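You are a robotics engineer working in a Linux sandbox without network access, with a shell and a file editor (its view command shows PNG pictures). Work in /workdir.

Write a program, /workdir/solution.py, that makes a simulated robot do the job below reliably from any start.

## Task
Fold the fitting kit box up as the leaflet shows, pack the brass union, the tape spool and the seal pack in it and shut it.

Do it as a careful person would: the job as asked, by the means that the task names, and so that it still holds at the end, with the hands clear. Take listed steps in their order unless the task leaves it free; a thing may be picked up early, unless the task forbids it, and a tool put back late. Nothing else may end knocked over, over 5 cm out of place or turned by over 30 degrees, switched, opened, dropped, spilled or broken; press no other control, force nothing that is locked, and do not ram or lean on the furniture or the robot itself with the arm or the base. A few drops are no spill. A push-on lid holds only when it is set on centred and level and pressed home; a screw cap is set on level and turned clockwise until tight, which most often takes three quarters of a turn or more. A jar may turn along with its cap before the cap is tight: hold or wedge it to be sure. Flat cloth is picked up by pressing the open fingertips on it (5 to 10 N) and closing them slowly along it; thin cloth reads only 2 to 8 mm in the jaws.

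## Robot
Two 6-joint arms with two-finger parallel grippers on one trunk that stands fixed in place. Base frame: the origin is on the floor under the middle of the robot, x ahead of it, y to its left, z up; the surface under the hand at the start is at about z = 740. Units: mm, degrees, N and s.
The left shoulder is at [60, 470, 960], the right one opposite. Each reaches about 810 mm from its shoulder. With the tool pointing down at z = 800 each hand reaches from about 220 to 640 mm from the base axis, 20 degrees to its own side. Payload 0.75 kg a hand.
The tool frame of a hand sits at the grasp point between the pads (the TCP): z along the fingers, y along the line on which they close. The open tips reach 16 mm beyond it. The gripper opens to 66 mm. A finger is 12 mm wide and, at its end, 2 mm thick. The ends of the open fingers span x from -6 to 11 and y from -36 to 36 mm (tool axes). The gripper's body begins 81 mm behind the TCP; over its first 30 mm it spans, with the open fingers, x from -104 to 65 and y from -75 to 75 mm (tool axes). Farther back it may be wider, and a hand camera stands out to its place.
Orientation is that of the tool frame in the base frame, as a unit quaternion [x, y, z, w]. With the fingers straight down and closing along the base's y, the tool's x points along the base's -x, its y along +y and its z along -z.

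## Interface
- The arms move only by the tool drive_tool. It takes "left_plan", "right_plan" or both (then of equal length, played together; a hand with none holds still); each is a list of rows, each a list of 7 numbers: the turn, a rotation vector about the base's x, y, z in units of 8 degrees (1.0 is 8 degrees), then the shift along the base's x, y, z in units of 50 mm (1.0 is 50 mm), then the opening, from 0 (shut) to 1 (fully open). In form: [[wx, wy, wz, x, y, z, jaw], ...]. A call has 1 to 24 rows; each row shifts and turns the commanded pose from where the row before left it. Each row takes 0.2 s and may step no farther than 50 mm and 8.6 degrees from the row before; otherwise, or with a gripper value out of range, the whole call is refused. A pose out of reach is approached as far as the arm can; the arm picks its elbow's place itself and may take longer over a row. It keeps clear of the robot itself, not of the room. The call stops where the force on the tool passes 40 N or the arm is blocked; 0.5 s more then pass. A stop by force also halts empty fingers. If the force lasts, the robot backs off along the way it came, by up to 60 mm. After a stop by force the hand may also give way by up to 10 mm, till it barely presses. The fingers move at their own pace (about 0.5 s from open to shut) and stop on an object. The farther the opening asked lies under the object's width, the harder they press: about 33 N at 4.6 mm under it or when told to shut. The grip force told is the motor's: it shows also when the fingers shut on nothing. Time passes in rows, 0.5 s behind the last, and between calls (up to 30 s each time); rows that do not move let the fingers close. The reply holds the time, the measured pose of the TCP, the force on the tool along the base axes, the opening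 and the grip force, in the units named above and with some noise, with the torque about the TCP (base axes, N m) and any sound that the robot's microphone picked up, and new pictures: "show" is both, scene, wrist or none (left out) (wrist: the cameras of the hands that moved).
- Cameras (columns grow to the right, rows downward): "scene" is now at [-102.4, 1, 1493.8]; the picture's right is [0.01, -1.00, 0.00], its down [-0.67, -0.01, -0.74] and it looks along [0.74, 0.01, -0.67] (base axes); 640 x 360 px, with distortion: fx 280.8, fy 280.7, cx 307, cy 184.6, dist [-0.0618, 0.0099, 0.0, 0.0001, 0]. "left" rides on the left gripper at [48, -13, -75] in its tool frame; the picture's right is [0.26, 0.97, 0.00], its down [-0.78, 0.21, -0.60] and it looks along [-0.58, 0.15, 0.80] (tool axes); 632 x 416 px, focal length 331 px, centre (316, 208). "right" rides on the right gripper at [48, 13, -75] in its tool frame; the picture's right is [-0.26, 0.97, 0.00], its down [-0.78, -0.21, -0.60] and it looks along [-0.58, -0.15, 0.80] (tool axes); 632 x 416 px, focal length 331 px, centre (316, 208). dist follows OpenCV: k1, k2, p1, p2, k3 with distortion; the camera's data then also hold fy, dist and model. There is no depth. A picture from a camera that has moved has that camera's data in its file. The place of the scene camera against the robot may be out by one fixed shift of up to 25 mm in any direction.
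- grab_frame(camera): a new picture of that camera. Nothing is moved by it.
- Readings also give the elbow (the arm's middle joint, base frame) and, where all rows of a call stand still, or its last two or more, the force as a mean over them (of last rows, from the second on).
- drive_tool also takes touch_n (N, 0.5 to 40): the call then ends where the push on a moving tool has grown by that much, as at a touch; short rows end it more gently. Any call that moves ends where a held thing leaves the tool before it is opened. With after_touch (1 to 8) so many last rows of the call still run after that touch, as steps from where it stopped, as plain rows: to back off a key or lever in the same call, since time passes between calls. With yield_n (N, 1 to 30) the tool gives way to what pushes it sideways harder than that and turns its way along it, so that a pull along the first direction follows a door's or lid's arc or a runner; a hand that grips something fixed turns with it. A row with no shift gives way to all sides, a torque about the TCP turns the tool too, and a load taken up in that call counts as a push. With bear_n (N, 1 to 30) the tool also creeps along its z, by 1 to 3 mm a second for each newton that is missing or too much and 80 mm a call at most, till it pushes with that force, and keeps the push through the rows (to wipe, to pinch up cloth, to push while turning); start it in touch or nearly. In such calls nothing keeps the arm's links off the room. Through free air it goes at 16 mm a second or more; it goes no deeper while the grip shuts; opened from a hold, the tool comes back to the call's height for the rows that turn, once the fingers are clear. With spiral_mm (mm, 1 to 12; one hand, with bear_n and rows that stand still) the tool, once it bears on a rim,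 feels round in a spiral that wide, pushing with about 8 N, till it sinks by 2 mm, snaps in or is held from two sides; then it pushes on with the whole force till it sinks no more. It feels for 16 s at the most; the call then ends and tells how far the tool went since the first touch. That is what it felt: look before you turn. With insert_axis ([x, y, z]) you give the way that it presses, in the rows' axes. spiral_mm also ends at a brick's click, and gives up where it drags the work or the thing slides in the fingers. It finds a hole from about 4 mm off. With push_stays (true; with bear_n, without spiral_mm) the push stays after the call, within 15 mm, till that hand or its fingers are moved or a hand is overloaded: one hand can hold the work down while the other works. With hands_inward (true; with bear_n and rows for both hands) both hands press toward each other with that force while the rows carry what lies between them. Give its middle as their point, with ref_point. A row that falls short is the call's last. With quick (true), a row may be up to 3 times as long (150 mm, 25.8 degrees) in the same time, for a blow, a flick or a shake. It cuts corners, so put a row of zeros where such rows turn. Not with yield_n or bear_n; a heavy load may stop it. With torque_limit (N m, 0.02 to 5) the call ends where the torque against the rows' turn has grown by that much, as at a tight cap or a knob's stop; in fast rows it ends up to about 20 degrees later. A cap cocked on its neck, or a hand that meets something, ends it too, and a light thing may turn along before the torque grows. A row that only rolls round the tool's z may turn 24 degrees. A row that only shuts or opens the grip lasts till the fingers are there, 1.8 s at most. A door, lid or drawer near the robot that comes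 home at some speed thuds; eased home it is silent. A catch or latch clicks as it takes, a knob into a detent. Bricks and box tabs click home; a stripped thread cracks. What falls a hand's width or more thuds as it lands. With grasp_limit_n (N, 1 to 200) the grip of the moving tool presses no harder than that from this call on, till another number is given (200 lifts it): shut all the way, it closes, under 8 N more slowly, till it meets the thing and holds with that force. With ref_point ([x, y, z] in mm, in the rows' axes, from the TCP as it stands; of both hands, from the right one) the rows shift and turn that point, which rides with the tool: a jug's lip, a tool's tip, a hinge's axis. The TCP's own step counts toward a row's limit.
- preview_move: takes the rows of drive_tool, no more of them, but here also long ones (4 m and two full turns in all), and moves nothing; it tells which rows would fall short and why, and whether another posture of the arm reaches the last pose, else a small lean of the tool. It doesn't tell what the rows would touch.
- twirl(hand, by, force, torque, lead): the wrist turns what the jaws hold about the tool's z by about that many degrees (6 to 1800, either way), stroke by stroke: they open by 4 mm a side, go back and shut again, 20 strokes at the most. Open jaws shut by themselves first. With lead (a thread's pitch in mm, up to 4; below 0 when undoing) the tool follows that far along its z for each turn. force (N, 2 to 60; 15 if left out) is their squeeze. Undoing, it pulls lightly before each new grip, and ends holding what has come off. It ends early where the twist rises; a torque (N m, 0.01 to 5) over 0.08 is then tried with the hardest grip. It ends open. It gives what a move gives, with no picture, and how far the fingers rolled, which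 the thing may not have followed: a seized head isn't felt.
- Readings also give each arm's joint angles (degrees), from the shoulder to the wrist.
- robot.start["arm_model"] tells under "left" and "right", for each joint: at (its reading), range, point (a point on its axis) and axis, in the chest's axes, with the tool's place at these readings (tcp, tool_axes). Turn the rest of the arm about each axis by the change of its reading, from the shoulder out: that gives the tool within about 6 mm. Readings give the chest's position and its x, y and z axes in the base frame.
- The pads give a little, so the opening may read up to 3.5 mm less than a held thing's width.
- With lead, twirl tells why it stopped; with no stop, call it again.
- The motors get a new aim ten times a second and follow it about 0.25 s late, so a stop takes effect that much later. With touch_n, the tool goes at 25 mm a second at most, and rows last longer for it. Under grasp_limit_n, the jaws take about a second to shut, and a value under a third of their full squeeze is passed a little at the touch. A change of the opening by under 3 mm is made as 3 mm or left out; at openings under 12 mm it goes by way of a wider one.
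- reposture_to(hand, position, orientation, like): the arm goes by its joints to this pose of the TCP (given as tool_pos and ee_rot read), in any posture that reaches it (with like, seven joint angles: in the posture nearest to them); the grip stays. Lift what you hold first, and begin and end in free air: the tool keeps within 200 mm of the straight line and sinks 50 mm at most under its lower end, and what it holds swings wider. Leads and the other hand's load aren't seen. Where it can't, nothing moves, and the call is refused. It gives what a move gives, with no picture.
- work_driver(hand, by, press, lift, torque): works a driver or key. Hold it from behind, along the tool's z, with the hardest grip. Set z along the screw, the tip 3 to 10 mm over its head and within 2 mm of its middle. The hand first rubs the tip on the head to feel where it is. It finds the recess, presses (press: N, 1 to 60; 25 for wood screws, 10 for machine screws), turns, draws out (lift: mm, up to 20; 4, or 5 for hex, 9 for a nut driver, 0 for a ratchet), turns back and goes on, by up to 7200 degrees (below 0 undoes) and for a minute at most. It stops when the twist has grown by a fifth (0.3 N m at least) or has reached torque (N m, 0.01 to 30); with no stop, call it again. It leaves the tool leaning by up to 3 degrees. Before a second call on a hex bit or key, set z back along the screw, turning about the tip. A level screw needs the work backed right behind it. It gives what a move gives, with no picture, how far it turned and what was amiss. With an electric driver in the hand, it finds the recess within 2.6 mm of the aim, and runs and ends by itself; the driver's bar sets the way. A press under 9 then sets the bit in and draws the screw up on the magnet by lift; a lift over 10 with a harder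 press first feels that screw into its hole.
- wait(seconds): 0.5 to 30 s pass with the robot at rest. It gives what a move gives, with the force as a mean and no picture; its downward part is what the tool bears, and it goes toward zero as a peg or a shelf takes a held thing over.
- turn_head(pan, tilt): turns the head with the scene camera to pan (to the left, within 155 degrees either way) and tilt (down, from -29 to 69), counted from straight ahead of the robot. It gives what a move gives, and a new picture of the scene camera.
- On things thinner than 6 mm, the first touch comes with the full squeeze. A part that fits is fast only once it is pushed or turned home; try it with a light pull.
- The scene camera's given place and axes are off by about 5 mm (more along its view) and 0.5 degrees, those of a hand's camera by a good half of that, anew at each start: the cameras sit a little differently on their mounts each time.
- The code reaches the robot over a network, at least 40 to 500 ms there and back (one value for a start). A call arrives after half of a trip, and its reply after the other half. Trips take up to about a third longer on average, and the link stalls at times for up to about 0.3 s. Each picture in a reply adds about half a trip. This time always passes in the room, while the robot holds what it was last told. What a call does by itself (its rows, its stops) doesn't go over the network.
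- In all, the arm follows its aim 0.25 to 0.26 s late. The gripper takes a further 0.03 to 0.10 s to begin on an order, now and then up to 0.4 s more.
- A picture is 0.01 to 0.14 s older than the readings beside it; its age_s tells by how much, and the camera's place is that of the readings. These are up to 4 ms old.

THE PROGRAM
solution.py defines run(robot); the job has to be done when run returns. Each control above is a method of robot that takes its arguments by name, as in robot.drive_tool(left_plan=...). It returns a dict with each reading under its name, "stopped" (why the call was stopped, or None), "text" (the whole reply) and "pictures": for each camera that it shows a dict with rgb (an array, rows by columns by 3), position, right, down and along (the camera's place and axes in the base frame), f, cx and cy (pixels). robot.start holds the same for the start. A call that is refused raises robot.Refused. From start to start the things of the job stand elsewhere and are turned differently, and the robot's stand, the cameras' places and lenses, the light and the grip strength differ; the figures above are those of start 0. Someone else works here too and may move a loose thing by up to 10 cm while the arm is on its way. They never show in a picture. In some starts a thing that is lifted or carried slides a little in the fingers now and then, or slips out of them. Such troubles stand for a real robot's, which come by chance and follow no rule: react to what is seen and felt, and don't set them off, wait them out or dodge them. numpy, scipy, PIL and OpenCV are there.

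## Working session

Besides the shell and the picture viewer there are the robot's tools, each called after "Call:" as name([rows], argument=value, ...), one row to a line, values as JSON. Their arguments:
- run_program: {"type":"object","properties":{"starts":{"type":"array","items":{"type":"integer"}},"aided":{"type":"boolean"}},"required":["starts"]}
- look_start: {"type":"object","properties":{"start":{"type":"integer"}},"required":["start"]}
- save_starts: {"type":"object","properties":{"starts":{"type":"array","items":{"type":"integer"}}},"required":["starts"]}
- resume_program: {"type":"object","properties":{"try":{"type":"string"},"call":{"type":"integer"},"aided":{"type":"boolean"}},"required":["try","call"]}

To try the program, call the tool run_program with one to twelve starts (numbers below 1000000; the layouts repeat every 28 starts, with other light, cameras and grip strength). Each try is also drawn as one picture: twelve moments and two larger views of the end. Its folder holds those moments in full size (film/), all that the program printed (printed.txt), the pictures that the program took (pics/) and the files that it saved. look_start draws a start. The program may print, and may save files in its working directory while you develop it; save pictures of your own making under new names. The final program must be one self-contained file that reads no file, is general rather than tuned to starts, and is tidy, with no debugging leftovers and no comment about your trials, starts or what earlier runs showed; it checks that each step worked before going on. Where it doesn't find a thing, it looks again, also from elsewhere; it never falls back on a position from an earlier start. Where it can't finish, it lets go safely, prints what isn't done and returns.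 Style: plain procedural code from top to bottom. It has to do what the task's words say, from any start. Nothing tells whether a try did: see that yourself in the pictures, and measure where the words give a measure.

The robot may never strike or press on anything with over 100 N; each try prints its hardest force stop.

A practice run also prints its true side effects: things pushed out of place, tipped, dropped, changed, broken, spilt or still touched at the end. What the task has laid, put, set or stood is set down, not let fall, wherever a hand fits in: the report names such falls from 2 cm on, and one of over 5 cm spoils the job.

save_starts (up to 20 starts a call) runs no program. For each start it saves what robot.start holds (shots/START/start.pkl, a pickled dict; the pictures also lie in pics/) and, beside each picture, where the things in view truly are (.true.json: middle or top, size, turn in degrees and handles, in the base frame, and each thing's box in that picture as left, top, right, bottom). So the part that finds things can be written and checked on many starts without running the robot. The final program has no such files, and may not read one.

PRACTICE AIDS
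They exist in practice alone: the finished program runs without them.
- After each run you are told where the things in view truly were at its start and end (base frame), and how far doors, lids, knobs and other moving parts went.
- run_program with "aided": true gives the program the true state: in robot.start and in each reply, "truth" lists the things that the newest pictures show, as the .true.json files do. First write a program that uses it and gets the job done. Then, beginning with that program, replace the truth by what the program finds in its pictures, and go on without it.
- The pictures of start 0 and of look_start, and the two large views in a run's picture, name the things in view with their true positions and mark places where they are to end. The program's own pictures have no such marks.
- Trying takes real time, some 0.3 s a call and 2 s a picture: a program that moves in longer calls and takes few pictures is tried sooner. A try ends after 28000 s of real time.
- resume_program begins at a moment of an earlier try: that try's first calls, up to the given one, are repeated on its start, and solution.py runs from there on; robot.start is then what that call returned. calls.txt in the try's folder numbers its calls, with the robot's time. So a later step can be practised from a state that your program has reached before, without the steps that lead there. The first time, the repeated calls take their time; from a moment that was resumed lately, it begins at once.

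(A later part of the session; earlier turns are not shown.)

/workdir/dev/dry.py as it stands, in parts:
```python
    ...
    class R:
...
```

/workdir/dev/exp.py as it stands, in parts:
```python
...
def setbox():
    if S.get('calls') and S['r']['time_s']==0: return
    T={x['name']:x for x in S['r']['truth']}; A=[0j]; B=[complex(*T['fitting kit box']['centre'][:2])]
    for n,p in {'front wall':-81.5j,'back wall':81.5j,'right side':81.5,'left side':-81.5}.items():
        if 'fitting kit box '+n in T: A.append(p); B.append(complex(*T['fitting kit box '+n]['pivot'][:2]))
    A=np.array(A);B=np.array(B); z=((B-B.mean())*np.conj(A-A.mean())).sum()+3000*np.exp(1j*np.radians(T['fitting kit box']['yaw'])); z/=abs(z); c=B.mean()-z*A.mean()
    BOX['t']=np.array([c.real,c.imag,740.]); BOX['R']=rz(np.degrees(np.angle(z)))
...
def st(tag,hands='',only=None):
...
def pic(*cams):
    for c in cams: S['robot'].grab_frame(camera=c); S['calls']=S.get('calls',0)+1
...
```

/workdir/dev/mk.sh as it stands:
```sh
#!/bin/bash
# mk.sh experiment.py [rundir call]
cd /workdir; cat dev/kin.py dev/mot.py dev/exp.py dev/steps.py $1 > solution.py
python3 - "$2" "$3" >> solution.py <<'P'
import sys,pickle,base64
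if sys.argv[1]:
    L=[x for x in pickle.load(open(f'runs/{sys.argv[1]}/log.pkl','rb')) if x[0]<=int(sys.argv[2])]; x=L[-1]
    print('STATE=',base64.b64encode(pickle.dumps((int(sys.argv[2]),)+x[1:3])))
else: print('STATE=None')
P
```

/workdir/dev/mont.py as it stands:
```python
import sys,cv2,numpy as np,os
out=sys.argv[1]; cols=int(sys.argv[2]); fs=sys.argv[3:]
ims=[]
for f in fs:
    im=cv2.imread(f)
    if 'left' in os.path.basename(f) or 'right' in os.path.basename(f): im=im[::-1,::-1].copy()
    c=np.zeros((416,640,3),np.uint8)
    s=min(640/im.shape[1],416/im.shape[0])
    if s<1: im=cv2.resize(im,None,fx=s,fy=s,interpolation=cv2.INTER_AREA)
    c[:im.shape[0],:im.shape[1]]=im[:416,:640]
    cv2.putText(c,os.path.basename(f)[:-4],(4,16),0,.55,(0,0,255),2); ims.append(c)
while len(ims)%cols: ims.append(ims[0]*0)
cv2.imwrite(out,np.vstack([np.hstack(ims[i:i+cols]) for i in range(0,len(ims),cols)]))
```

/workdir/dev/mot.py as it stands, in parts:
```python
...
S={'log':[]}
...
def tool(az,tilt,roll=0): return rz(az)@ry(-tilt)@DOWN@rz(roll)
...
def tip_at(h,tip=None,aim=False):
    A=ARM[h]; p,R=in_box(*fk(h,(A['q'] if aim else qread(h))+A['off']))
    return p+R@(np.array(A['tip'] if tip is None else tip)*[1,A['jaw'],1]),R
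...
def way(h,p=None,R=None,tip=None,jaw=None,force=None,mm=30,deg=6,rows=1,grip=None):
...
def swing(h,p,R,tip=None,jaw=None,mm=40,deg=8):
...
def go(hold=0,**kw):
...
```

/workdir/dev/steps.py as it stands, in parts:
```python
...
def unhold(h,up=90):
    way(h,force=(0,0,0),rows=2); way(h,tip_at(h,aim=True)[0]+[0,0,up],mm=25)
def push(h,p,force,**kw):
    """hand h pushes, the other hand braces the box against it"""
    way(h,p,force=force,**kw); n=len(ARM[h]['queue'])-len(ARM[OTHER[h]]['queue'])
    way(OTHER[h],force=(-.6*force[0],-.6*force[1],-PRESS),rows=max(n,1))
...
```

View /workdir/runs/038_start13/film.png

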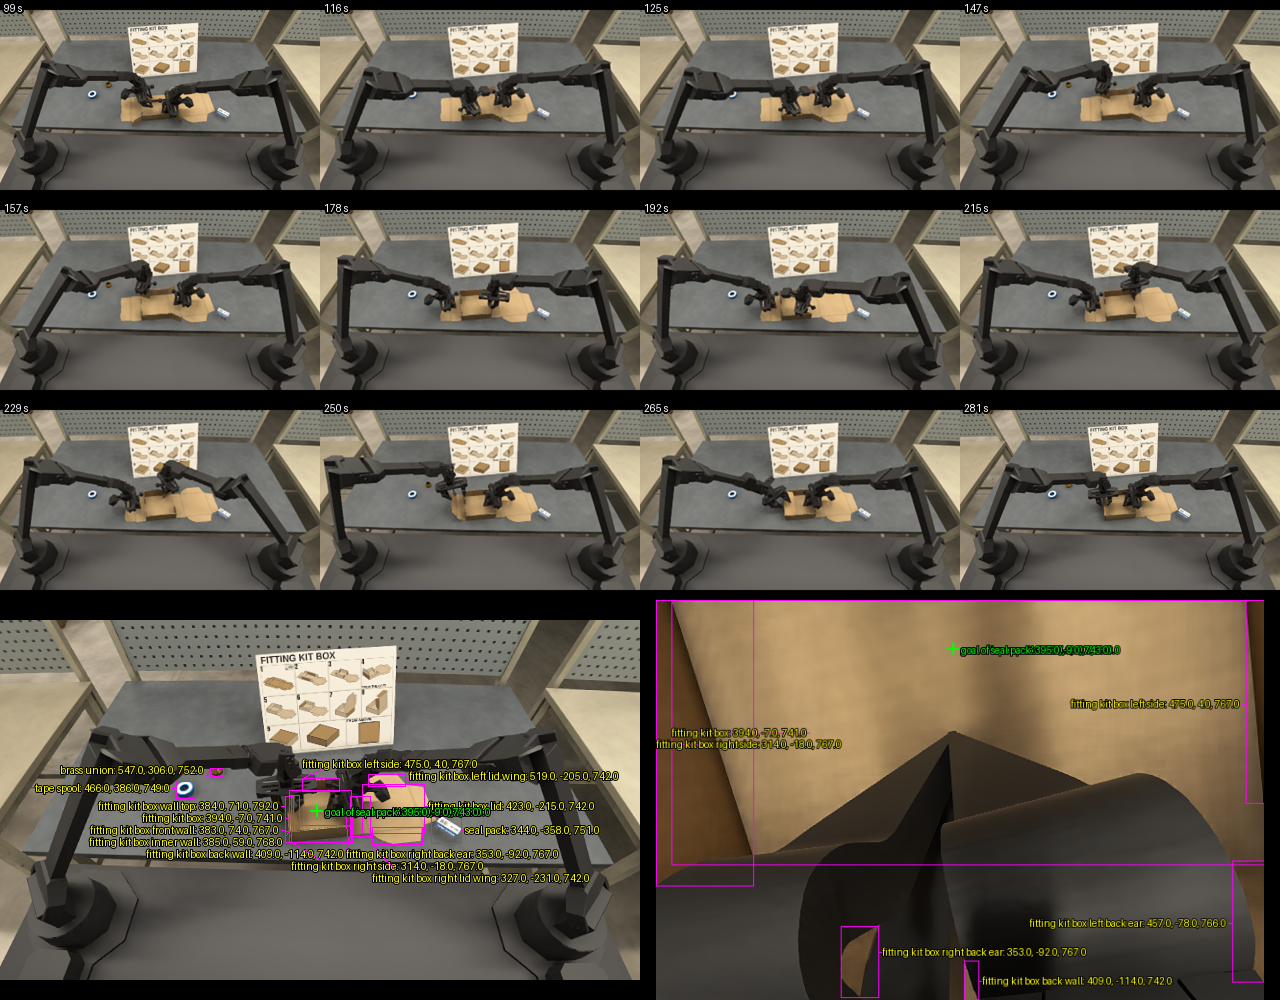

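```bash
cd /workdir && cat > dev/e12.py <<'P'
def main():
    setbox(); st('start','l')
    h='left'; R=lambda t:tool(90,t,-90); fw=np.array([0,1.,0]); up=np.array([0,0,1.])
    push(h,None,-5*fw,jaw=.5,R=R(5),rows=4); go(1); st('opened','l')
    for y,z in ((-62,22),(-66,23),(-70,24),(-73,24)):
        push(h,(0,y,z),-6*fw+2*up,mm=2); go(1); st(f'y{y}','l')
    push(h,None,-10*fw+2*up,rows=2); go(1); st('more','l')
    push(h,None,0*up,jaw=0.05,rows=4); go(2); st('pinched','l')
    push(h,None,-6*up,rows=2); go(2); st('down','l')
    push(h,None,0*up,jaw=.4,rows=3); go(1); st('open','l'); pic('left')
P
dev/mk.sh dev/e12.py 038_start13 70 && python3 dev/dry.py
```

```text
dry ok 10 callscall 1 hands 21@3 low 51 platform 141 reach 506 q1 46 q4 40
call 2 hands 22@0 low 51 platform 141 reach 504 q1 46 q4 40
call 7 hands 21@3 low 51 platform 140 reach 505 q1 46 q4 40
call 8 hands 21@0 low 51 platform 142 reach 505 q1 46 q4 40
call 9 hands 25@0 low 51 platform 140 reach 502 q1 46 q4 40
```

Call:
resume_program(try="038_start13", call=70, aided=true)

```text
start 13: the program ran to its end; ended at 288 s after 10 calls; force stops 0; side effects: kit box is still touched; kit box inner is still touched; picture: runs/039_start13/film.png
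truly, at the start (base frame, mm): fitting kit box middle [434.0, 18.0, 741.0], turned -168.0 degrees; brass union middle [547.0, 306.0, 752.0], turned -64.0 degrees; fitting kit box inside top [435.0, 16.0, 743.0], turned -168.0 degrees; tape spool middle [466.0, 386.0, 749.0], turned 74.0 degrees; seal pack middle [347.0, -353.0, 751.0], turned 55.0 degrees; fitting kit box right back ear middle [351.0, -109.0, 741.0], turned to 0.0 degrees (shut 90.0, open 0.0); fitting kit box right front ear middle [308.0, 101.0, 741.0], turned to -0.0 degrees (shut 90.0, open 0.0); fitting kit box right lid wing middle [383.0, -210.0, 741.0], turned to 0.0 degrees (shut 90.0, open 0.0); fitting kit box inner wall middle [401.0, 179.0, 741.0], turned to -0.0 degrees (shut 90.0, open 0.0); fitting kit box wall top middle [407.0, 151.0, 741.0], turned to -0.0 degrees (shut 90.0, open 0.0); fitting kit box right side middle [329.0, -4.0, 741.0], turned to -0.0 degrees (shut 90.0, open 0.0); fitting kit box front wall middle [412.0, 123.0, 741.0], turned to -0.0 degrees (shut 90.0, open 0.0); fitting kit box back wall middle [456.0, -87.0, 741.0], turned to -0.0 degrees (shut 90.0, open 0.0); fitting kit box lid middle [477.0, -187.0, 741.0], turned to 0.0 degrees (shut 90.0, open 0.0); fitting kit box left front ear middle [517.0, 145.0, 741.0], turned to -0.0 degrees (shut 90.0, open 0.0); fitting kit box lid flap middle [497.0, -283.0, 741.0], turned to 0.0 degrees (shut 90.0, open 0.0)
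truly, at the end (base frame, mm): fitting kit box middle [394.0, -4.0, 741.0], turned -172.0 degrees; brass union middle [547.0, 306.0, 752.0], turned -64.0 degrees; fitting kit box inside top [395.0, -6.0, 743.0], turned -172.0 degrees; tape spool middle [466.0, 386.0, 749.0], turned 74.0 degrees; seal pack middle [344.0, -358.0, 751.0], turned 50.0 degrees; fitting kit box wall top middle [384.0, 74.0, 792.0], turned to 96.6 degrees (shut 90.0, open 0.0); fitting kit box front wall middle [383.0, 77.0, 767.0], turned to 88.8 degrees (shut 90.0, open 0.0); fitting kit box inner wall middle [386.0, 61.0, 768.0], turned to 63.0 degrees (shut 90.0, open 0.0); fitting kit box right back ear middle [353.0, -89.0, 767.0], turned to 89.4 degrees (shut 90.0, open 0.0); fitting kit box left back ear middle [457.0, -75.0, 766.0], turned to 89.5 degrees (shut 90.0, open 0.0); fitting kit box back wall middle [409.0, -111.0, 742.0], turned to 0.3 degrees (shut 90.0, open 0.0); fitting kit box right side middle [314.0, -15.0, 767.0], turned to 90.7 degrees (shut 90.0, open 0.0); fitting kit box left side middle [475.0, 6.0, 767.0], turned to 91.0 degrees (shut 90.0, open 0.0); fitting kit box lid middle [422.0, -212.0, 742.0], turned to -0.3 degrees (shut 90.0, open 0.0); fitting kit box right lid wing middle [327.0, -228.0, 742.0], turned to 0.2 degrees (shut 90.0, open 0.0); fitting kit box left lid wing middle [518.0, -202.0, 742.0], turned to 0.1 degrees (shut 90.0, open 0.0)
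truly, parts that move: fitting kit box right back ear turns from 90 (shut) to 0 (open) degrees: 0 at the start, 0 to 89.5 on the way, 89.4 at the end; fitting kit box right front ear turns from 90 (shut) to 0 (open) degrees: -0 at the start, -0 to 90.6 on the way, 89.6 at the end; fitting kit box right lid wing turns from 90 (shut) to 0 (open) degrees: 0 at the start, 0 to 0.2 on the way, 0.2 at the end; fitting kit box inner wall turns from 90 (shut) to 0 (open) degrees: -0 at the start, -0 to 66.1 on the way, 63 at the end; fitting kit box wall top turns from 90 (shut) to 0 (open) degrees: -0 at the start, -0 to 97.3 on the way, 96.6 at the end; fitting kit box right side turns from 90 (shut) to 0 (open) degrees: -0 at the start, -0 to 90.7 on the way, 90.7 at the end; fitting kit box front wall turns from 90 (shut) to 0 (open) degrees: -0 at the start, -0.1 to 90.6 on the way, 88.8 at the end; fitting kit box back wall turns from 90 (shut) to 0 (open) degrees: -0 at the start, -0.6 to 0.3 on the way, 0.3 at the end
#70 start l:[ -1.7 -57.8 23.6] e[-2 -0 -1] r[0 0 0] F[4 -6 4] g27 fw=89 iw=54 wt=97 lfe=90 rfe=90 rbe=89 lbe=90 rs=91 ls=91
#71 opened l:[ -1.3 -60.5 22.3] e[-2 -3 -2] r[-0 -0 0] F[6 -5 2] g33 iw=59
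#72 y-62 l:[ -1.4 -62.4 21.4] e[-1 -0 -1] r[-0 -0 0] F[-6 16 -4] g33 iw=62
#73 y-66 l:[ -0.7 -63.6 23.9] e[-1 2 1] r[0 0 0] F[-6 17 -4] g33
#74 y-70 l:[ -0.1 -64.5 25.8] e[-0 5 2] r[1 0 -0] F[-7 18 -5] g34
#75 y-73 l:[ 0.6 -65.2 27. ] e[1 8 3] r[1 0 -0] F[-7 21 -5] g34 iw=63
#76 more l:[ 0.9 -66.1 27.4] e[1 7 3] r[1 0 -0] F[-5 21 -4] g34
#77 pinched l:[ 0.3 -76.4 29.6] e[0 -3 6] r[-1 -1 0] F[9 -17 14] g16 box[0 -4 1] 0 t0 wt=94 iw=66
#78 down l:[ 0.2 -76.1 29.5] e[0 -3 5] r[-1 -0 0] F[8 -16 21] g16 box[0 -4 1] 0 t0
#79 open l:[ 1.2 -67.6 25. ] e[1 5 1] r[1 0 0] F[-7 14 -4] g27 box[0 -4 1] 0 t0 wt=97 iw=63
```

```bash
cd /workdir && for d in runs/0{25,26,27,28,29,30,31,32}_start13; do if grep -q "pinched\|f60" $d/printed.txt; then echo == $d; grep -A22 "upright" $d/printed.txt | cut -c1-170 | head -24; grep -c . $d/printed.txt; fi; done | head -120
```

```text
== runs/027_start13
#54 upright l:[ 1.7 -82.2 87.5] e[2 1 -2] r[0 -0 0] F[5 -7 2] g0 iw=6 wt=16 fw=82 lfe=87 rfe=88 rs=78 ls=77
#55 t40 l:[ 5. -53.6 82.4] e[5 3 -2] r[0 -0 -1] F[3 -8 6] g56 wt=28 iw=13 fw=93 rfe=105 lfe=104
#56 t90 l:[ 3. -39.1 57.8] e[3 2 4] r[1 -0 -1] F[8 -14 17] g57 wt=36 iw=52 lfe=108 rfe=107 rs=80 ls=80
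STOP stopped in row 4 (left hand): the force on the tool passed its limit at 44 N (the readings are from after the stop); the commanded pose is now the measured one
#59 f30 l:[ 1.3 -43.1 55.2] e[0 0 0] r[0 0 0] F[0 -5 9] g46 wt=30 iw=64 fw=92 lfe=106 rs=81 ls=81
STOP stopped in row 1 (left hand): the held thing left the tool; the commanded pose is now the measured one
#60 f60 l:[ -1.2 -47.6 52.8] e[0 0 0] r[0 0 0] F[-0 -1 2] g39 box[-3 6 1] -1 t0 wt=32 iw=63
#61 f80 l:[ -3.7 -49.4 54.7] e[-4 18 34] r[4 2 0] F[8 -14 30] g23 box[-6 11 1] 0 t0 wt=28 iw=70 lfe=105 rs=82 ls=83
#62 f90 l:[ -3.6 -53.2 53.9] e[-4 20 34] r[4 2 0] F[7 -11 27] g22 box[-6 11 1] 0 t0 wt=20 iw=83 lfe=103
#63 pinched l:[ -3.7 -57. 53.2] e[-4 16 34] r[4 1 0] F[7 -12 28] g21 box[-6 11 1] 0 t0 wt=17 iw=89 fw=92 lfe=101 ls=83
#64 free box[-2 4 1] 1 t0 iw=46 wt=24 rs=81 ls=80 fw=52 lfe=80
20
== runs/028_start13
#55 upright l:[ -0.7 -80.2 87.2] e[-1 3 -2] r[1 0 -0] F[6 -7 3] g0 iw=6 wt=18 fw=83 lfe=88 rfe=88
#56 t40 l:[ 2.6 -54.9 76.1] e[3 2 -8] r[-0 -0 -1] F[5 -7 2] g56 wt=10 iw=1 fw=72 lfe=86 rfe=86
#57 t90 l:[ -1.4 -49.3 44.5] e[-1 -8 -10] r[-1 -0 0] F[10 -14 12] g57 fw=44 wt=21 lfe=82 iw=9 rfe=82
#60 f30 l:[ -3.7 -53.1 30.6] e[-4 -8 -7] r[-1 -1 0] F[7 -13 11] g42 box[-2 1 1] -1 t0 fw=59 wt=16 lfe=84 iw=6 rfe=83
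#61 f60 l:[ -4.6 -61.9 22. ] e[-5 -5 -3] r[-1 -0 0] F[7 -14 10] g28 box[-2 1 1] -1 t0 fw=72 wt=11 lfe=86 iw=2 rfe=86
#62 f80 l:[ -4.4 -71. 18.8] e[-4 -3 -1] r[-0 -0 0] F[6 -12 6] g16 box[-2 1 1] -1 t0 fw=79 wt=8 lfe=88 iw=-0 rfe=88
#63 f90 l:[ -4.8 -76.5 17.9] e[-5 -3 -2] r[-0 -0 0] F[6 -11 2] g10 box[-2 1 1] -1 t0 fw=82 wt=7
#64 pinched l:[ -4.9 -80.1 18.1] e[-5 -7 -1] r[-1 -0 0] F[9 -17 6] g4 box[-2 1 1] -1 t0 fw=86 wt=2 lfe=89 iw=-4 rfe=89
#65 free box[-2 1 1] -1 t0 iw=2 wt=11 fw=68 lfe=86 rfe=86
39
== runs/029_start13
#58 upright l:[ 2.3 -79.6 83.9] e[2 3 0] r[0 -0 -1] F[-0 0 4] g56 wt=12 iw=4 fw=87 lfe=89 rfe=89 rs=82 ls=81
#59 t40 l:[ 4.2 -57.1 79.3] e[4 -0 -5] r[-0 -0 -0] F[6 -9 5] g56 wt=28 iw=12 fw=93 lfe=107 rfe=108
#60 t90 l:[ 0.5 -41.3 56.9] e[1 0 3] r[0 0 -0] F[8 -11 15] g57 wt=38 iw=51 lfe=105
#62 eased l:[ -0. -58.1 76.6] e[-0 -0 -1] r[0 -0 0] F[-5 5 -4] g56 wt=33 iw=35 fw=81 lfe=88 rfe=88 rs=83 ls=82
#63 f0 l:[ -0.2 -45.8 49.3] e[-0 -2 -5] r[-0 0 -0] F[5 -4 7] g54 wt=50 fw=88 iw=57 lfe=96 rfe=95 rs=84 ls=84
#64 f10 l:[ -0.5 -47. 42.2] e[-1 -3 -6] r[-0 -0 0] F[4 -5 6] g51 wt=55 iw=63 lfe=91 rfe=91
#65 f30 l:[ -0.2 -50. 34.2] e[-0 -3 -3] r[-0 -0 -0] F[4 -5 6] g42 wt=54 iw=78 lfe=89 rfe=89 rs=85 ls=85
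STOP stopped in row 4 (left hand): the held thing left the tool; the commanded pose is now the measured one
#66 f60 l:[ 0.2 -57.4 25.3] e[0 0 0] r[0 0 0] F[0 -0 1] g27 iw=100 fw=89 wt=51 rs=86 ls=86
36
== runs/030_start13
11
== runs/031_start13
15
```

```bash
cd /workdir && tail -12 runs/029_start13/printed.txt | cut -c1-170; cat runs/030_start13/printed.txt | cut -c1-170; cat runs/031_start13/printed.txt | cut -c1-170;  cat runs/032_start13/printed.txt | cut -c1-170 | head -30
```

```text
#53 held
#55 cracked l:[ 2. -144.6 80.7] e[2 14 6] r[2 1 -1] F[-0 -4 -5] g66 iw=11 wt=20 fw=38
#56 let go iw=0 wt=6 fw=12
#58 upright l:[ 2.3 -79.6 83.9] e[2 3 0] r[0 -0 -1] F[-0 0 4] g56 wt=12 iw=4 fw=87 lfe=89 rfe=89 rs=82 ls=81
#59 t40 l:[ 4.2 -57.1 79.3] e[4 -0 -5] r[-0 -0 -0] F[6 -9 5] g56 wt=28 iw=12 fw=93 lfe=107 rfe=108
#60 t90 l:[ 0.5 -41.3 56.9] e[1 0 3] r[0 0 -0] F[8 -11 15] g57 wt=38 iw=51 lfe=105
#62 eased l:[ -0. -58.1 76.6] e[-0 -0 -1] r[0 -0 0] F[-5 5 -4] g56 wt=33 iw=35 fw=81 lfe=88 rfe=88 rs=83 ls=82
#63 f0 l:[ -0.2 -45.8 49.3] e[-0 -2 -5] r[-0 0 -0] F[5 -4 7] g54 wt=50 fw=88 iw=57 lfe=96 rfe=95 rs=84 ls=84
#64 f10 l:[ -0.5 -47. 42.2] e[-1 -3 -6] r[-0 -0 0] F[4 -5 6] g51 wt=55 iw=63 lfe=91 rfe=91
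#65 f30 l:[ -0.2 -50. 34.2] e[-0 -3 -3] r[-0 -0 -0] F[4 -5 6] g42 wt=54 iw=78 lfe=89 rfe=89 rs=85 ls=85
STOP stopped in row 4 (left hand): the held thing left the tool; the commanded pose is now the measured one
#66 f60 l:[ 0.2 -57.4 25.3] e[0 0 0] r[0 0 0] F[0 -0 1] g27 iw=100 fw=89 wt=51 rs=86 ls=86
#67 f60 l:[ 0.2 -57.2 24.1] e[0 -0 -1] r[-0 -0 0] F[5 -6 6] g27 iw=100 fw=89 wt=51 lfe=89 rfe=89 rbe=82 lbe=81 rs=86 ls=86
#68 f70 l:[ 0.2 -62.5 21. ] e[0 -1 -1] r[-0 0 0] F[4 -6 6] g20 iw=109 fw=89 rs=87 ls=87
STOP stopped in row 2 (left hand): the held thing left the tool; the commanded pose is now the measured one
#69 f80 l:[ 1.3 -67.5 18.6] e[0 0 0] r[0 0 0] F[0 -0 0] g14 iw=120 fw=90 wt=50
STOP stopped in row 2 (left hand): the held thing left the tool; the commanded pose is now the measured one
#70 f90 l:[ 0.8 -73.3 17.5] e[0 0 0] r[0 0 0] F[0 -2 1] g14 box[-0 -2 2] -0 t0 iw=118 wt=54 rs=88 ls=88
#71 pinched l:[ -0.2 -75.1 17.2] e[-1 -2 -0] r[-0 0 0] F[7 -10 4] g9 iw=121 wt=58
#72 down l:[ -0.4 -74.3 14.3] e[-0 2 0] r[0 0 0] F[-1 1 10] g9 box[-2 2 2] -0 t0 iw=120 wt=60
#73 down l:[ 1.9 -77.4 2.5] e[2 -1 -6] r[-0 -0 -0] F[-0 1 14] g9
#74 open l:[ 2. -76.7 3.4] e[2 -1 -5] r[-0 -0 -0] F[-6 10 -0] g13 box[-1 -7 2] -0 t0 iw=118 wt=56
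#75 open l:[ 2.4 -76.6 4.3] e[2 -1 -4] r[-0 -0 0] F[-6 10 -5] g32 box[-1 -26 2] -0 t0 iw=105 fw=88 wt=43 rbe=80
#63 at l:[ -0.9 -67.9 64.9] e[-1 0 1] r[0 0 0] F[7 -6 5] g30 r:[-0. 33.4 5.2] e[-2 1 2] r[-0 1 1] F[2 5 29] g0 wt=42 iw=42 fw=78 lfe=88 rbe=82 rfe=88 lbe=81 rs=83 ls=83
#64 F8 l:[ -1. -66.3 53.9] e[-1 -0 -1] r[0 0 -0] F[5 -5 13] g24 r:[-0.1 33.3 5.2] e[-2 0 2] r[-0 1 1] F[6 6 27] g0 wt=51 iw=57 fw=86 lfe=92 rfe=90 ls=84
#65 F13 l:[ -1. -66.2 50.3] e[-1 -0 -5] r[-0 0 -0] F[1 1 11] g24 r:[-0. 33.2 5.2] e[-2 0 2] r[-0 1 1] F[5 6 28] g0 wt=53 fw=87 iw=67 lfe=89 rs=84
#66 F18 l:[ -1. -67. 47.] e[-1 -1 -8] r[-0 0 -0] F[-1 2 13] g24 r:[-0.1 33.1 5.2] e[-2 0 2] r[-0 1 1] F[5 6 27] g0 fw=88 iw=81 rs=85 ls=85
#67 waited wt=55 iw=91 rs=86 ls=86
#68 eased l:[ 1.6 -65.9 64.2] e[2 -2 -4] r[-0 -0 -0] F[-5 3 -7] g34 wt=34 iw=57 fw=77 lfe=87 rfe=88 rs=84 ls=83
#69 f0 l:[ -0. -44.8 50.1] e[-0 -2 -4] r[-0 -0 0] F[-3 2 6] g54 iw=73 wt=40 fw=78 lfe=91 rfe=88 ls=85
#70 f30 l:[ 0.4 -47.6 33.3] e[0 -1 -4] r[-0 -1 0] F[5 -6 4] g42 iw=86 fw=85 wt=46 lfe=89 rfe=89 rs=87 ls=87
#71 f60 l:[ 0.1 -57.7 23.7] e[0 0 -1] r[0 -0 -0] F[5 -6 2] g27 iw=100 fw=88 wt=52
#72 f70 l:[ 0.1 -62.6 20.7] e[0 0 -1] r[-0 0 0] F[5 -6 3] g21 iw=107 wt=53
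#73 f80 l:[ 0.1 -68.5 19.8] e[0 -0 -1] r[0 0 0] F[4 -7 3] g14 iw=118 fw=90 wt=52
STOP stopped in row 2 (left hand): the held thing left the tool; the commanded pose is now the measured one
#74 f90 l:[ 0.3 -74. 18.8] e[0 0 0] r[0 0 0] F[0 -1 1] g8 r:[ 0.2 32.2 5.7] e[0 0 0] r[0 0 0] F[3 3 2] g0 iw=121 wt=58 lfe=90 rfe=90
#75 pinched l:[ 0.2 -77.2 18.8] e[-0 -3 -0] r[-0 0 0] F[8 -12 4] g8 wt=59
#76 open l:[ 0.8 -70.2 19. ] e[0 4 0] r[0 0 -0] F[-8 11 -5] g21 wt=51
STOP stopped in row 19 (right hand): the force on the tool passed its limit at 40 N (the readings are from after the stop); the commanded pose is now the measured one
#21 first box[-3 -4 1] -1 t0 rs=72 rfe=-1 rbe=-1 lfe=1
#22 b box[-3 -4 1] -1 t0
#23 cyc box[-3 -4 1] -1 t0 rs=59
#24 b box[-3 -4 1] -1 t0
#25 cyc box[-3 -4 1] -1 t0 rs=58
#26 b box[-3 -4 1] -1 t0
#27 cyc box[-3 -4 1] -1 t0
#28 b box[-3 -4 1] -1 t0
#29 cyc box[-3 -4 1] -1 t0 rs=57
#31 30 box[-2 -3 1] -1 t0
#32 after30 box[-2 -3 1] -1 t0
#36 90 box[-1 -3 1] 0 t0
#37 after90 box[-1 -3 1] 0 t0
#38 b l:[ 31.6 -37. 3.8] e[-18 -17 -18] r[-2 -0 2] F[6 -8 2] g66 box[-1 -3 1] 0 t0
#39 quick box[-1 -3 1] 0 t0
#40 b l:[ 33. -34.8 3.6] e[-16 -15 -17] r[-2 -1 1] F[6 -8 4] g66 box[-1 -3 1] 0 t0
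#41 less l:[ 39.2 -30.4 10.6] e[-11 -10 -12] r[-1 -0 1] F[-7 9 -5] g66 box[-1 -3 1] 0 t0
#42 w l:[ 39.6 -30.7 11.2] e[-10 -11 -12] r[-1 -0 1] F[-5 8 -4] g66 box[-1 -3 1] 0 t0
#43 quick2 box[-1 -3 1] 0 t0
```

```bash
cd /workdir && cat > dev/e12.py <<'P'
def main():
    setbox(); st('start','l')
    h='left'; R=lambda t:tool(90,t,-90); fw=np.array([0,1.,0]); up=np.array([0,0,1.])
    outer=(5,-33*np.sign(R(0)[1,1]),16)
    way(h,tip=outer,rows=1)
    for i in range(4):
        g=S['r']['left_grip_width']
        push(h,(0,-84,14),0*up,jaw=min(g+8,34)/66,R=R(0),rows=3); go(1)
        push(h,None,0*up,jaw=g/66,grip=0,rows=3); go(1); st('pinched','l')
        g=S['r']['left_grip_width']; th=np.degrees(np.arctan((g-8)/38))
        push(h,(0,-83,14),0*up,jaw=g/66,grip=0,R=R(th*.8),deg=2); go(1); st(f'rocked {th:.0f}','l')
        if S['r']['left_grip_width']<10.5: break
    push(h,(0,-90,14),0*up,jaw=.4,R=R(0),rows=5); go(1); st('open','l'); pic('left')
P
dev/mk.sh dev/e12.py 039_start13 79 && python3 dev/dry.py
```

```text
dry ok 14 callscall 1 hands 5@3 low 51 platform 141 reach 528 q1 48 q4 40
call 2 hands 3@2 low 51 platform 144 reach 541 q1 51 q4 40
call 3 hands 2@0 low 41 platform 136 reach 535 q1 50 q4 26
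call 4 hands 5@7 low 47 platform 137 reach 528 q1 48 q4 26
call 5 hands 3@2 low 51 platform 144 reach 541 q1 51 q4 40
call 6 hands 2@0 low 41 platform 136 reach 535 q1 50 q4 26
call 7 hands 5@7 low 47 platform 137 reach 528 q1 48 q4 26
call 8 hands 3@2 low 51 platform 144 reach 541 q1 51 q4 40
call 9 hands 2@0 low 41 platform 136 reach 535 q1 50 q4 26
call 10 hands 5@7 low 47 platform 137 reach 528 q1 48 q4 26
call 11 hands 3@2 low 51 platform 144 reach 541 q1 51 q4 40
call 12 hands 2@0 low 41 platform 136 reach 535 q1 50 q4 26
call 13 hands 14@7 low 47 platform 137 reach 519 q1 47 q4 26
```

Call:
resume_program(try="039_start13", call=79, aided=true)

```text
start 13: the program ran to its end; ended at 301 s after 8 calls; force stops 0; side effects: kit box is still touched; picture: runs/040_start13/film.png
truly, at the start (base frame, mm): fitting kit box middle [434.0, 18.0, 741.0], turned -168.0 degrees; brass union middle [547.0, 306.0, 752.0], turned -64.0 degrees; fitting kit box inside top [435.0, 16.0, 743.0], turned -168.0 degrees; tape spool middle [466.0, 386.0, 749.0], turned 74.0 degrees; seal pack middle [347.0, -353.0, 751.0], turned 55.0 degrees; fitting kit box right back ear middle [351.0, -109.0, 741.0], turned to 0.0 degrees (shut 90.0, open 0.0); fitting kit box right front ear middle [308.0, 101.0, 741.0], turned to -0.0 degrees (shut 90.0, open 0.0); fitting kit box right lid wing middle [383.0, -210.0, 741.0], turned to 0.0 degrees (shut 90.0, open 0.0); fitting kit box inner wall middle [401.0, 179.0, 741.0], turned to -0.0 degrees (shut 90.0, open 0.0); fitting kit box wall top middle [407.0, 151.0, 741.0], turned to -0.0 degrees (shut 90.0, open 0.0); fitting kit box right side middle [329.0, -4.0, 741.0], turned to -0.0 degrees (shut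 90.0, open 0.0); fitting kit box front wall middle [412.0, 123.0, 741.0], turned to -0.0 degrees (shut 90.0, open 0.0); fitting kit box back wall middle [456.0, -87.0, 741.0], turned to -0.0 degrees (shut 90.0, open 0.0); fitting kit box lid middle [477.0, -187.0, 741.0], turned to 0.0 degrees (shut 90.0, open 0.0); fitting kit box left front ear middle [517.0, 145.0, 741.0], turned to -0.0 degrees (shut 90.0, open 0.0); fitting kit box lid flap middle [497.0, -283.0, 741.0], turned to 0.0 degrees (shut 90.0, open 0.0)
truly, at the end (base frame, mm): fitting kit box middle [395.0, -5.0, 741.0], turned -173.0 degrees; brass union middle [547.0, 306.0, 752.0], turned -64.0 degrees; fitting kit box inside top [395.0, -7.0, 743.0], turned -173.0 degrees; tape spool middle [466.0, 386.0, 749.0], turned 74.0 degrees; seal pack middle [344.0, -358.0, 751.0], turned 50.0 degrees; fitting kit box front wall middle [385.0, 76.0, 767.0], turned to 89.8 degrees (shut 90.0, open 0.0); fitting kit box inner wall middle [386.0, 69.0, 770.0], turned to 109.0 degrees (shut 90.0, open 0.0); fitting kit box wall top middle [385.0, 73.0, 794.0], turned to 69.5 degrees (shut 90.0, open 0.0); fitting kit box right back ear middle [353.0, -90.0, 767.0], turned to 89.4 degrees (shut 90.0, open 0.0); fitting kit box left back ear middle [457.0, -76.0, 766.0], turned to 89.5 degrees (shut 90.0, open 0.0); fitting kit box back wall middle [409.0, -111.0, 742.0], turned to 0.2 degrees (shut 90.0, open 0.0); fitting kit box right side middle [315.0, -16.0, 767.0], turned to 90.6 degrees (shut 90.0, open 0.0); fitting kit box left side middle [476.0, 5.0, 767.0], turned to 90.9 degrees (shut 90.0, open 0.0); fitting kit box lid middle [422.0, -213.0, 742.0], turned to -0.2 degrees (shut 90.0, open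 0.0); fitting kit box right lid wing middle [327.0, -228.0, 742.0], turned to 0.2 degrees (shut 90.0, open 0.0); fitting kit box left lid wing middle [518.0, -203.0, 742.0], turned to 0.1 degrees (shut 90.0, open 0.0)
truly, parts that move: fitting kit box right back ear turns from 90 (shut) to 0 (open) degrees: 0 at the start, 0 to 89.4 on the way, 89.4 at the end; fitting kit box right front ear turns from 90 (shut) to 0 (open) degrees: -0 at the start, -0 to -0 on the way, -0 at the end; fitting kit box right lid wing turns from 90 (shut) to 0 (open) degrees: 0 at the start, 0 to 0.2 on the way, 0.2 at the end; fitting kit box inner wall turns from 90 (shut) to 0 (open) degrees: -0 at the start, -0 to 110.5 on the way, 109 at the end; fitting kit box wall top turns from 90 (shut) to 0 (open) degrees: -0 at the start, -0 to 97.3 on the way, 69.5 at the end; fitting kit box right side turns from 90 (shut) to 0 (open) degrees: -0 at the start, -0 to 90.7 on the way, 90.6 at the end; fitting kit box front wall turns from 90 (shut) to 0 (open) degrees: -0 at the start, -0 to 90 on the way, 89.8 at the end; fitting kit box back wall turns from 90 (shut) to 0 (open) degrees: -0 at the start, -0 to 0.3 on the way, 0.2 at the end
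#79 start l:[ 1.8 -64. 24.9] e[1 5 1] r[1 0 0] F[-7 14 -4] g27 wt=97 fw=89 iw=63 rbe=89 lbe=90 rs=91 ls=91
#81 pinched l:[ 0.2 -85.5 13.9] e[0 -1 -0] r[-0 -0 0] F[-3 5 1] g20 iw=80 fw=90 wt=83
#82 rocked 17 l:[ -0.3 -84.7 11.9] e[-0 -2 -2] r[-0 0 0] F[-7 11 -1] g14 iw=109 wt=70
#84 pinched l:[ -2. -83.9 12.2] e[-2 0 -2] r[0 0 0] F[-7 13 -4] g8 iw=110
#85 rocked 0 l:[ -2. -81.2 12.1] e[-2 2 -2] r[1 1 0] F[-9 14 -5] g8
#86 open l:[ -0.9 -91.5 12.9] e[-1 -1 -1] r[-0 0 0] F[6 -10 3] g26 iw=109
```

```bash
cd /workdir && cat > dev/e12.py <<'P'
def main():
    setbox(); st('start','l')
    h='left'; up=np.array([0,0,1.])
    way(h,tip_at(h,aim=True)[0]+up*62,mm=15); go(); st('up','l')
    swing(h,(0,-77,75),tool(90,0,180),(5,0,16),0); way(h,(0,-77,56),mm=5); go(1); st('touch','l')
    for F in (5,10,15,20,25):
        way(h,(0,-77,55),force=-F*up,rows=2); go(1); st(f'F{F}','l')
    unhold(h,60); go(); st('free'); pic('left')
P
dev/mk.sh dev/e12.py 040_start13 86 && python3 dev/dry.py
```

```text
dry ok 9 callscall 1 hands 18@0 low 51 platform 144 reach 521 q1 46 q4 40
```

Call:
resume_program(try="040_start13", call=86, aided=true)

```text
start 13: the program ran to its end; ended at 316 s after 9 calls; force stops 0; side effects: kit box is still touched; picture: runs/041_start13/film.png
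truly, at the start (base frame, mm): fitting kit box middle [434.0, 18.0, 741.0], turned -168.0 degrees; brass union middle [547.0, 306.0, 752.0], turned -64.0 degrees; fitting kit box inside top [435.0, 16.0, 743.0], turned -168.0 degrees; tape spool middle [466.0, 386.0, 749.0], turned 74.0 degrees; seal pack middle [347.0, -353.0, 751.0], turned 55.0 degrees; fitting kit box right back ear middle [351.0, -109.0, 741.0], turned to 0.0 degrees (shut 90.0, open 0.0); fitting kit box right front ear middle [308.0, 101.0, 741.0], turned to -0.0 degrees (shut 90.0, open 0.0); fitting kit box right lid wing middle [383.0, -210.0, 741.0], turned to 0.0 degrees (shut 90.0, open 0.0); fitting kit box inner wall middle [401.0, 179.0, 741.0], turned to -0.0 degrees (shut 90.0, open 0.0); fitting kit box wall top middle [407.0, 151.0, 741.0], turned to -0.0 degrees (shut 90.0, open 0.0); fitting kit box right side middle [329.0, -4.0, 741.0], turned to -0.0 degrees (shut 90.0, open 0.0); fitting kit box front wall middle [412.0, 123.0, 741.0], turned to -0.0 degrees (shut 90.0, open 0.0); fitting kit box back wall middle [456.0, -87.0, 741.0], turned to -0.0 degrees (shut 90.0, open 0.0); fitting kit box lid middle [477.0, -187.0, 741.0], turned to 0.0 degrees (shut 90.0, open 0.0); fitting kit box left front ear middle [517.0, 145.0, 741.0], turned to -0.0 degrees (shut 90.0, open 0.0); fitting kit box lid flap middle [497.0, -283.0, 741.0], turned to 0.0 degrees (shut 90.0, open 0.0)
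truly, at the end (base frame, mm): fitting kit box middle [395.0, -5.0, 741.0], turned -173.0 degrees; brass union middle [547.0, 306.0, 752.0], turned -64.0 degrees; fitting kit box inside top [395.0, -7.0, 743.0], turned -173.0 degrees; tape spool middle [466.0, 386.0, 749.0], turned 74.0 degrees; seal pack middle [344.0, -358.0, 751.0], turned 50.0 degrees; fitting kit box right back ear middle [353.0, -90.0, 767.0], turned to 89.3 degrees (shut 90.0, open 0.0); fitting kit box left back ear middle [457.0, -76.0, 766.0], turned to 89.5 degrees (shut 90.0, open 0.0); fitting kit box back wall middle [409.0, -112.0, 742.0], turned to 0.2 degrees (shut 90.0, open 0.0); fitting kit box wall top middle [385.0, 73.0, 794.0], turned to 69.7 degrees (shut 90.0, open 0.0); fitting kit box right side middle [315.0, -16.0, 767.0], turned to 90.6 degrees (shut 90.0, open 0.0); fitting kit box left side middle [476.0, 5.0, 767.0], turned to 90.9 degrees (shut 90.0, open 0.0); fitting kit box inner wall middle [386.0, 69.0, 770.0], turned to 108.5 degrees (shut 90.0, open 0.0); fitting kit box front wall middle [385.0, 76.0, 767.0], turned to 89.8 degrees (shut 90.0, open 0.0); fitting kit box lid middle [422.0, -213.0, 742.0], turned to -0.2 degrees (shut 90.0, open 0.0); fitting kit box right lid wing middle [327.0, -228.0, 742.0], turned to 0.2 degrees (shut 90.0, open 0.0); fitting kit box left lid wing middle [518.0, -203.0, 742.0], turned to 0.1 degrees (shut 90.0, open 0.0)
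truly, parts that move: fitting kit box right back ear turns from 90 (shut) to 0 (open) degrees: 0 at the start, 0 to 89.4 on the way, 89.3 at the end; fitting kit box right front ear turns from 90 (shut) to 0 (open) degrees: -0 at the start, -0 to -0 on the way, -0 at the end; fitting kit box right lid wing turns from 90 (shut) to 0 (open) degrees: 0 at the start, 0 to 0.2 on the way, 0.2 at the end; fitting kit box inner wall turns from 90 (shut) to 0 (open) degrees: -0 at the start, -0 to 110.5 on the way, 108.5 at the end; fitting kit box wall top turns from 90 (shut) to 0 (open) degrees: -0 at the start, -0 to 96.6 on the way, 69.7 at the end; fitting kit box right side turns from 90 (shut) to 0 (open) degrees: -0 at the start, -0 to 90.7 on the way, 90.6 at the end; fitting kit box front wall turns from 90 (shut) to 0 (open) degrees: -0 at the start, -0 to 90 on the way, 89.8 at the end; fitting kit box back wall turns from 90 (shut) to 0 (open) degrees: -0 at the start, -0 to 0.3 on the way, 0.2 at the end
#86 start l:[ -0. -92.5 12.8] e[-1 -2 -1] r[-0 0 0] F[6 -10 2] g26 fw=90 iw=109 wt=70 rbe=89 lbe=90 rs=91 ls=91
#87 up l:[ 0.6 -93.2 72.8] e[-0 -2 -3] r[-0 -0 0] F[0 -1 -5] g26
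#88 touch l:[ -1.3 -78. 55.7] e[-1 -1 -0] r[-0 -0 0] F[-1 -1 6] g0
#89 F5 l:[ -1.5 -78. 55.6] e[-1 -1 1] r[0 0 0] F[-2 3 13] g0
#90 F10 l:[ -1.5 -78. 55.6] e[-1 -1 1] r[0 0 0] F[-2 4 18] g0
#91 F15 l:[ -1.5 -78. 55.5] e[-1 -1 0] r[0 0 0] F[-2 1 25] g0
#92 F20 l:[ -1.5 -77.9 55.4] e[-2 -1 0] r[0 0 0] F[0 -2 30] g0
#93 F25 l:[ -1.5 -78. 55.4] e[-2 -1 0] r[0 0 0] F[3 -5 33] g0 iw=108
#94 free
```

```bash
cd /workdir && python3 dev/mont.py tmp/m.png 2 runs/040_start13/pics/*left.png runs/041_start13/pics/*left.png; grep -il "click\|sound" runs/04*/* 2>/dev/null; tail -12 runs/040_start13/calls.txt | cut -c1-300
```

```text
76 282.6 s drive_tool
77 284.6 s drive_tool
78 286.2 s drive_tool
79 287.8 s drive_tool
80 290.2 s drive_tool
81 291.7 s drive_tool
82 294.1 s drive_tool
83 295.7 s drive_tool
84 297.3 s drive_tool
85 298.5 s drive_tool
86 300.5 s drive_tool
87 300.7 s grab_frame
```

View /workdir/tmp/m.png

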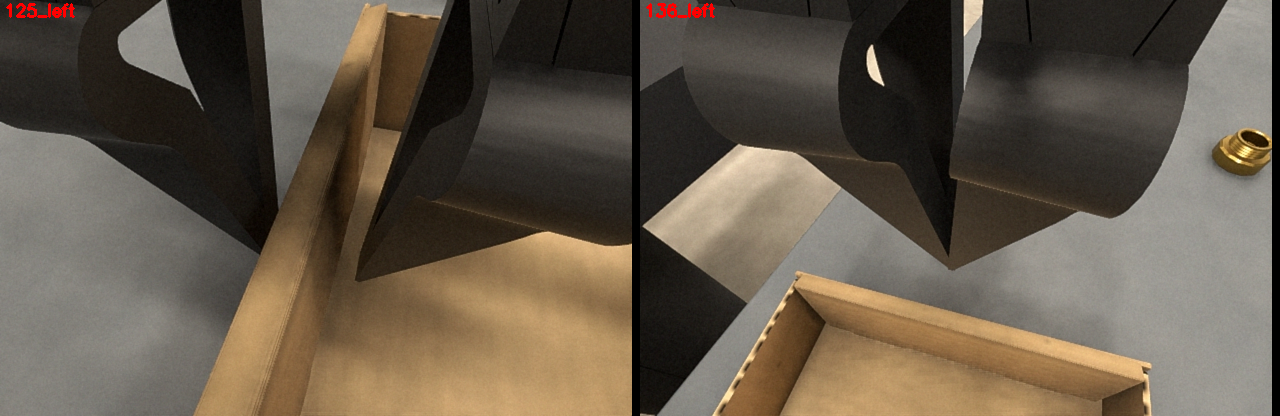

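```bash
cd /workdir && python3 - <<'P'
import cv2,glob
im=cv2.imread(glob.glob('runs/041_start13/pics/*left.png')[0])[::-1,::-1]
cv2.imwrite('tmp/m.png',cv2.resize(im[255:416,140:530],None,fx=3.2,fy=3.2,interpolation=cv2.INTER_CUBIC))
P
```

```text
(no output)
```

View /workdir/tmp/m.png

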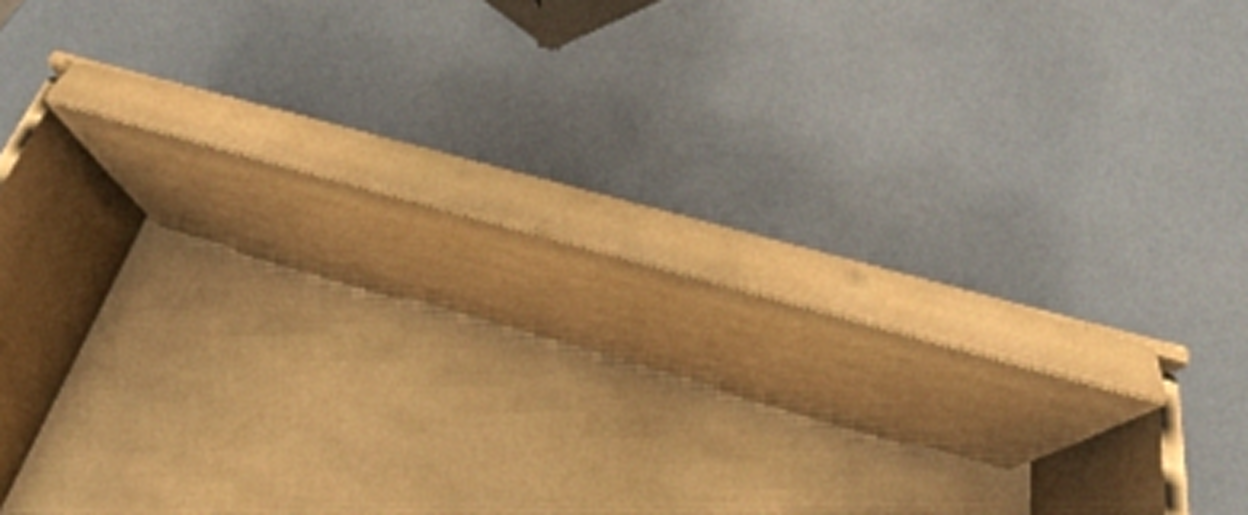

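```bash
cd /workdir && cat > dev/e12.py <<'P'
def main():
    setbox(); st('start','l')
    h='left'; R=lambda t:tool(90,t,-90); fw=np.array([0,1.,0]); up=np.array([0,0,1.])
    way(h,(0,-79,20),tip=(5,0,16),rows=3); go(1)
    way(h,jaw=9/66,grip=0,rows=5); go(2,grasp_limit_n=14); st('pinched','l'); print(S['r']['left_grip_force'])
    for F in (5,10,15,20,25):
        way(h,(0,-79,18),force=-F*up,grip=0,rows=2); go(1); st(f'F{F}','l')
        if tip_at(h)[0][2]<9: break
    way(h,tip_at(h)[0],force=0*up,grip=0,rows=2); go(1); st('off','l')
    way(h,jaw=.4,rows=3); go(1,grasp_limit_n=200); st('open','l')
    way(h,tip_at(h,aim=True)[0]*[1,1,0]+up*72,mm=15); go(); st('up','l')
    swing(h,(0,-77,75),tool(90,0,180),(5,0,16),0); way(h,(0,-77,56),mm=5); go(1); st('touch','l')
    for F in (8,16,24):
        way(h,(0,-77,54),force=-F*up,rows=2); go(1); st(f'F{F}','l')
    unhold(h,60); go(); st('free')
P
dev/mk.sh dev/e12.py 040_start13 86 && python3 dev/dry.py
```

```text
dry ok 15 callscall 1 hands 19@0 low 51 platform 142 reach 516 q1 46 q4 40
call 2 hands 20@0 low 51 platform 142 reach 515 q1 46 q4 40
call 3 hands 20@0 low 51 platform 142 reach 515 q1 46 q4 40
call 4 hands 20@0 low 51 platform 142 reach 515 q1 46 q4 40
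call 5 hands 20@0 low 51 platform 142 reach 515 q1 46 q4 40
call 6 hands 20@0 low 51 platform 142 reach 515 q1 46 q4 40
call 7 hands 20@0 low 51 platform 142 reach 515 q1 46 q4 40
call 8 hands 20@0 low 51 platform 142 reach 515 q1 46 q4 40
call 9 hands 20@0 low 51 platform 142 reach 515 q1 46 q4 40
call 10 hands 22@0 low 51 platform 144 reach 519 q1 46 q4 40
```

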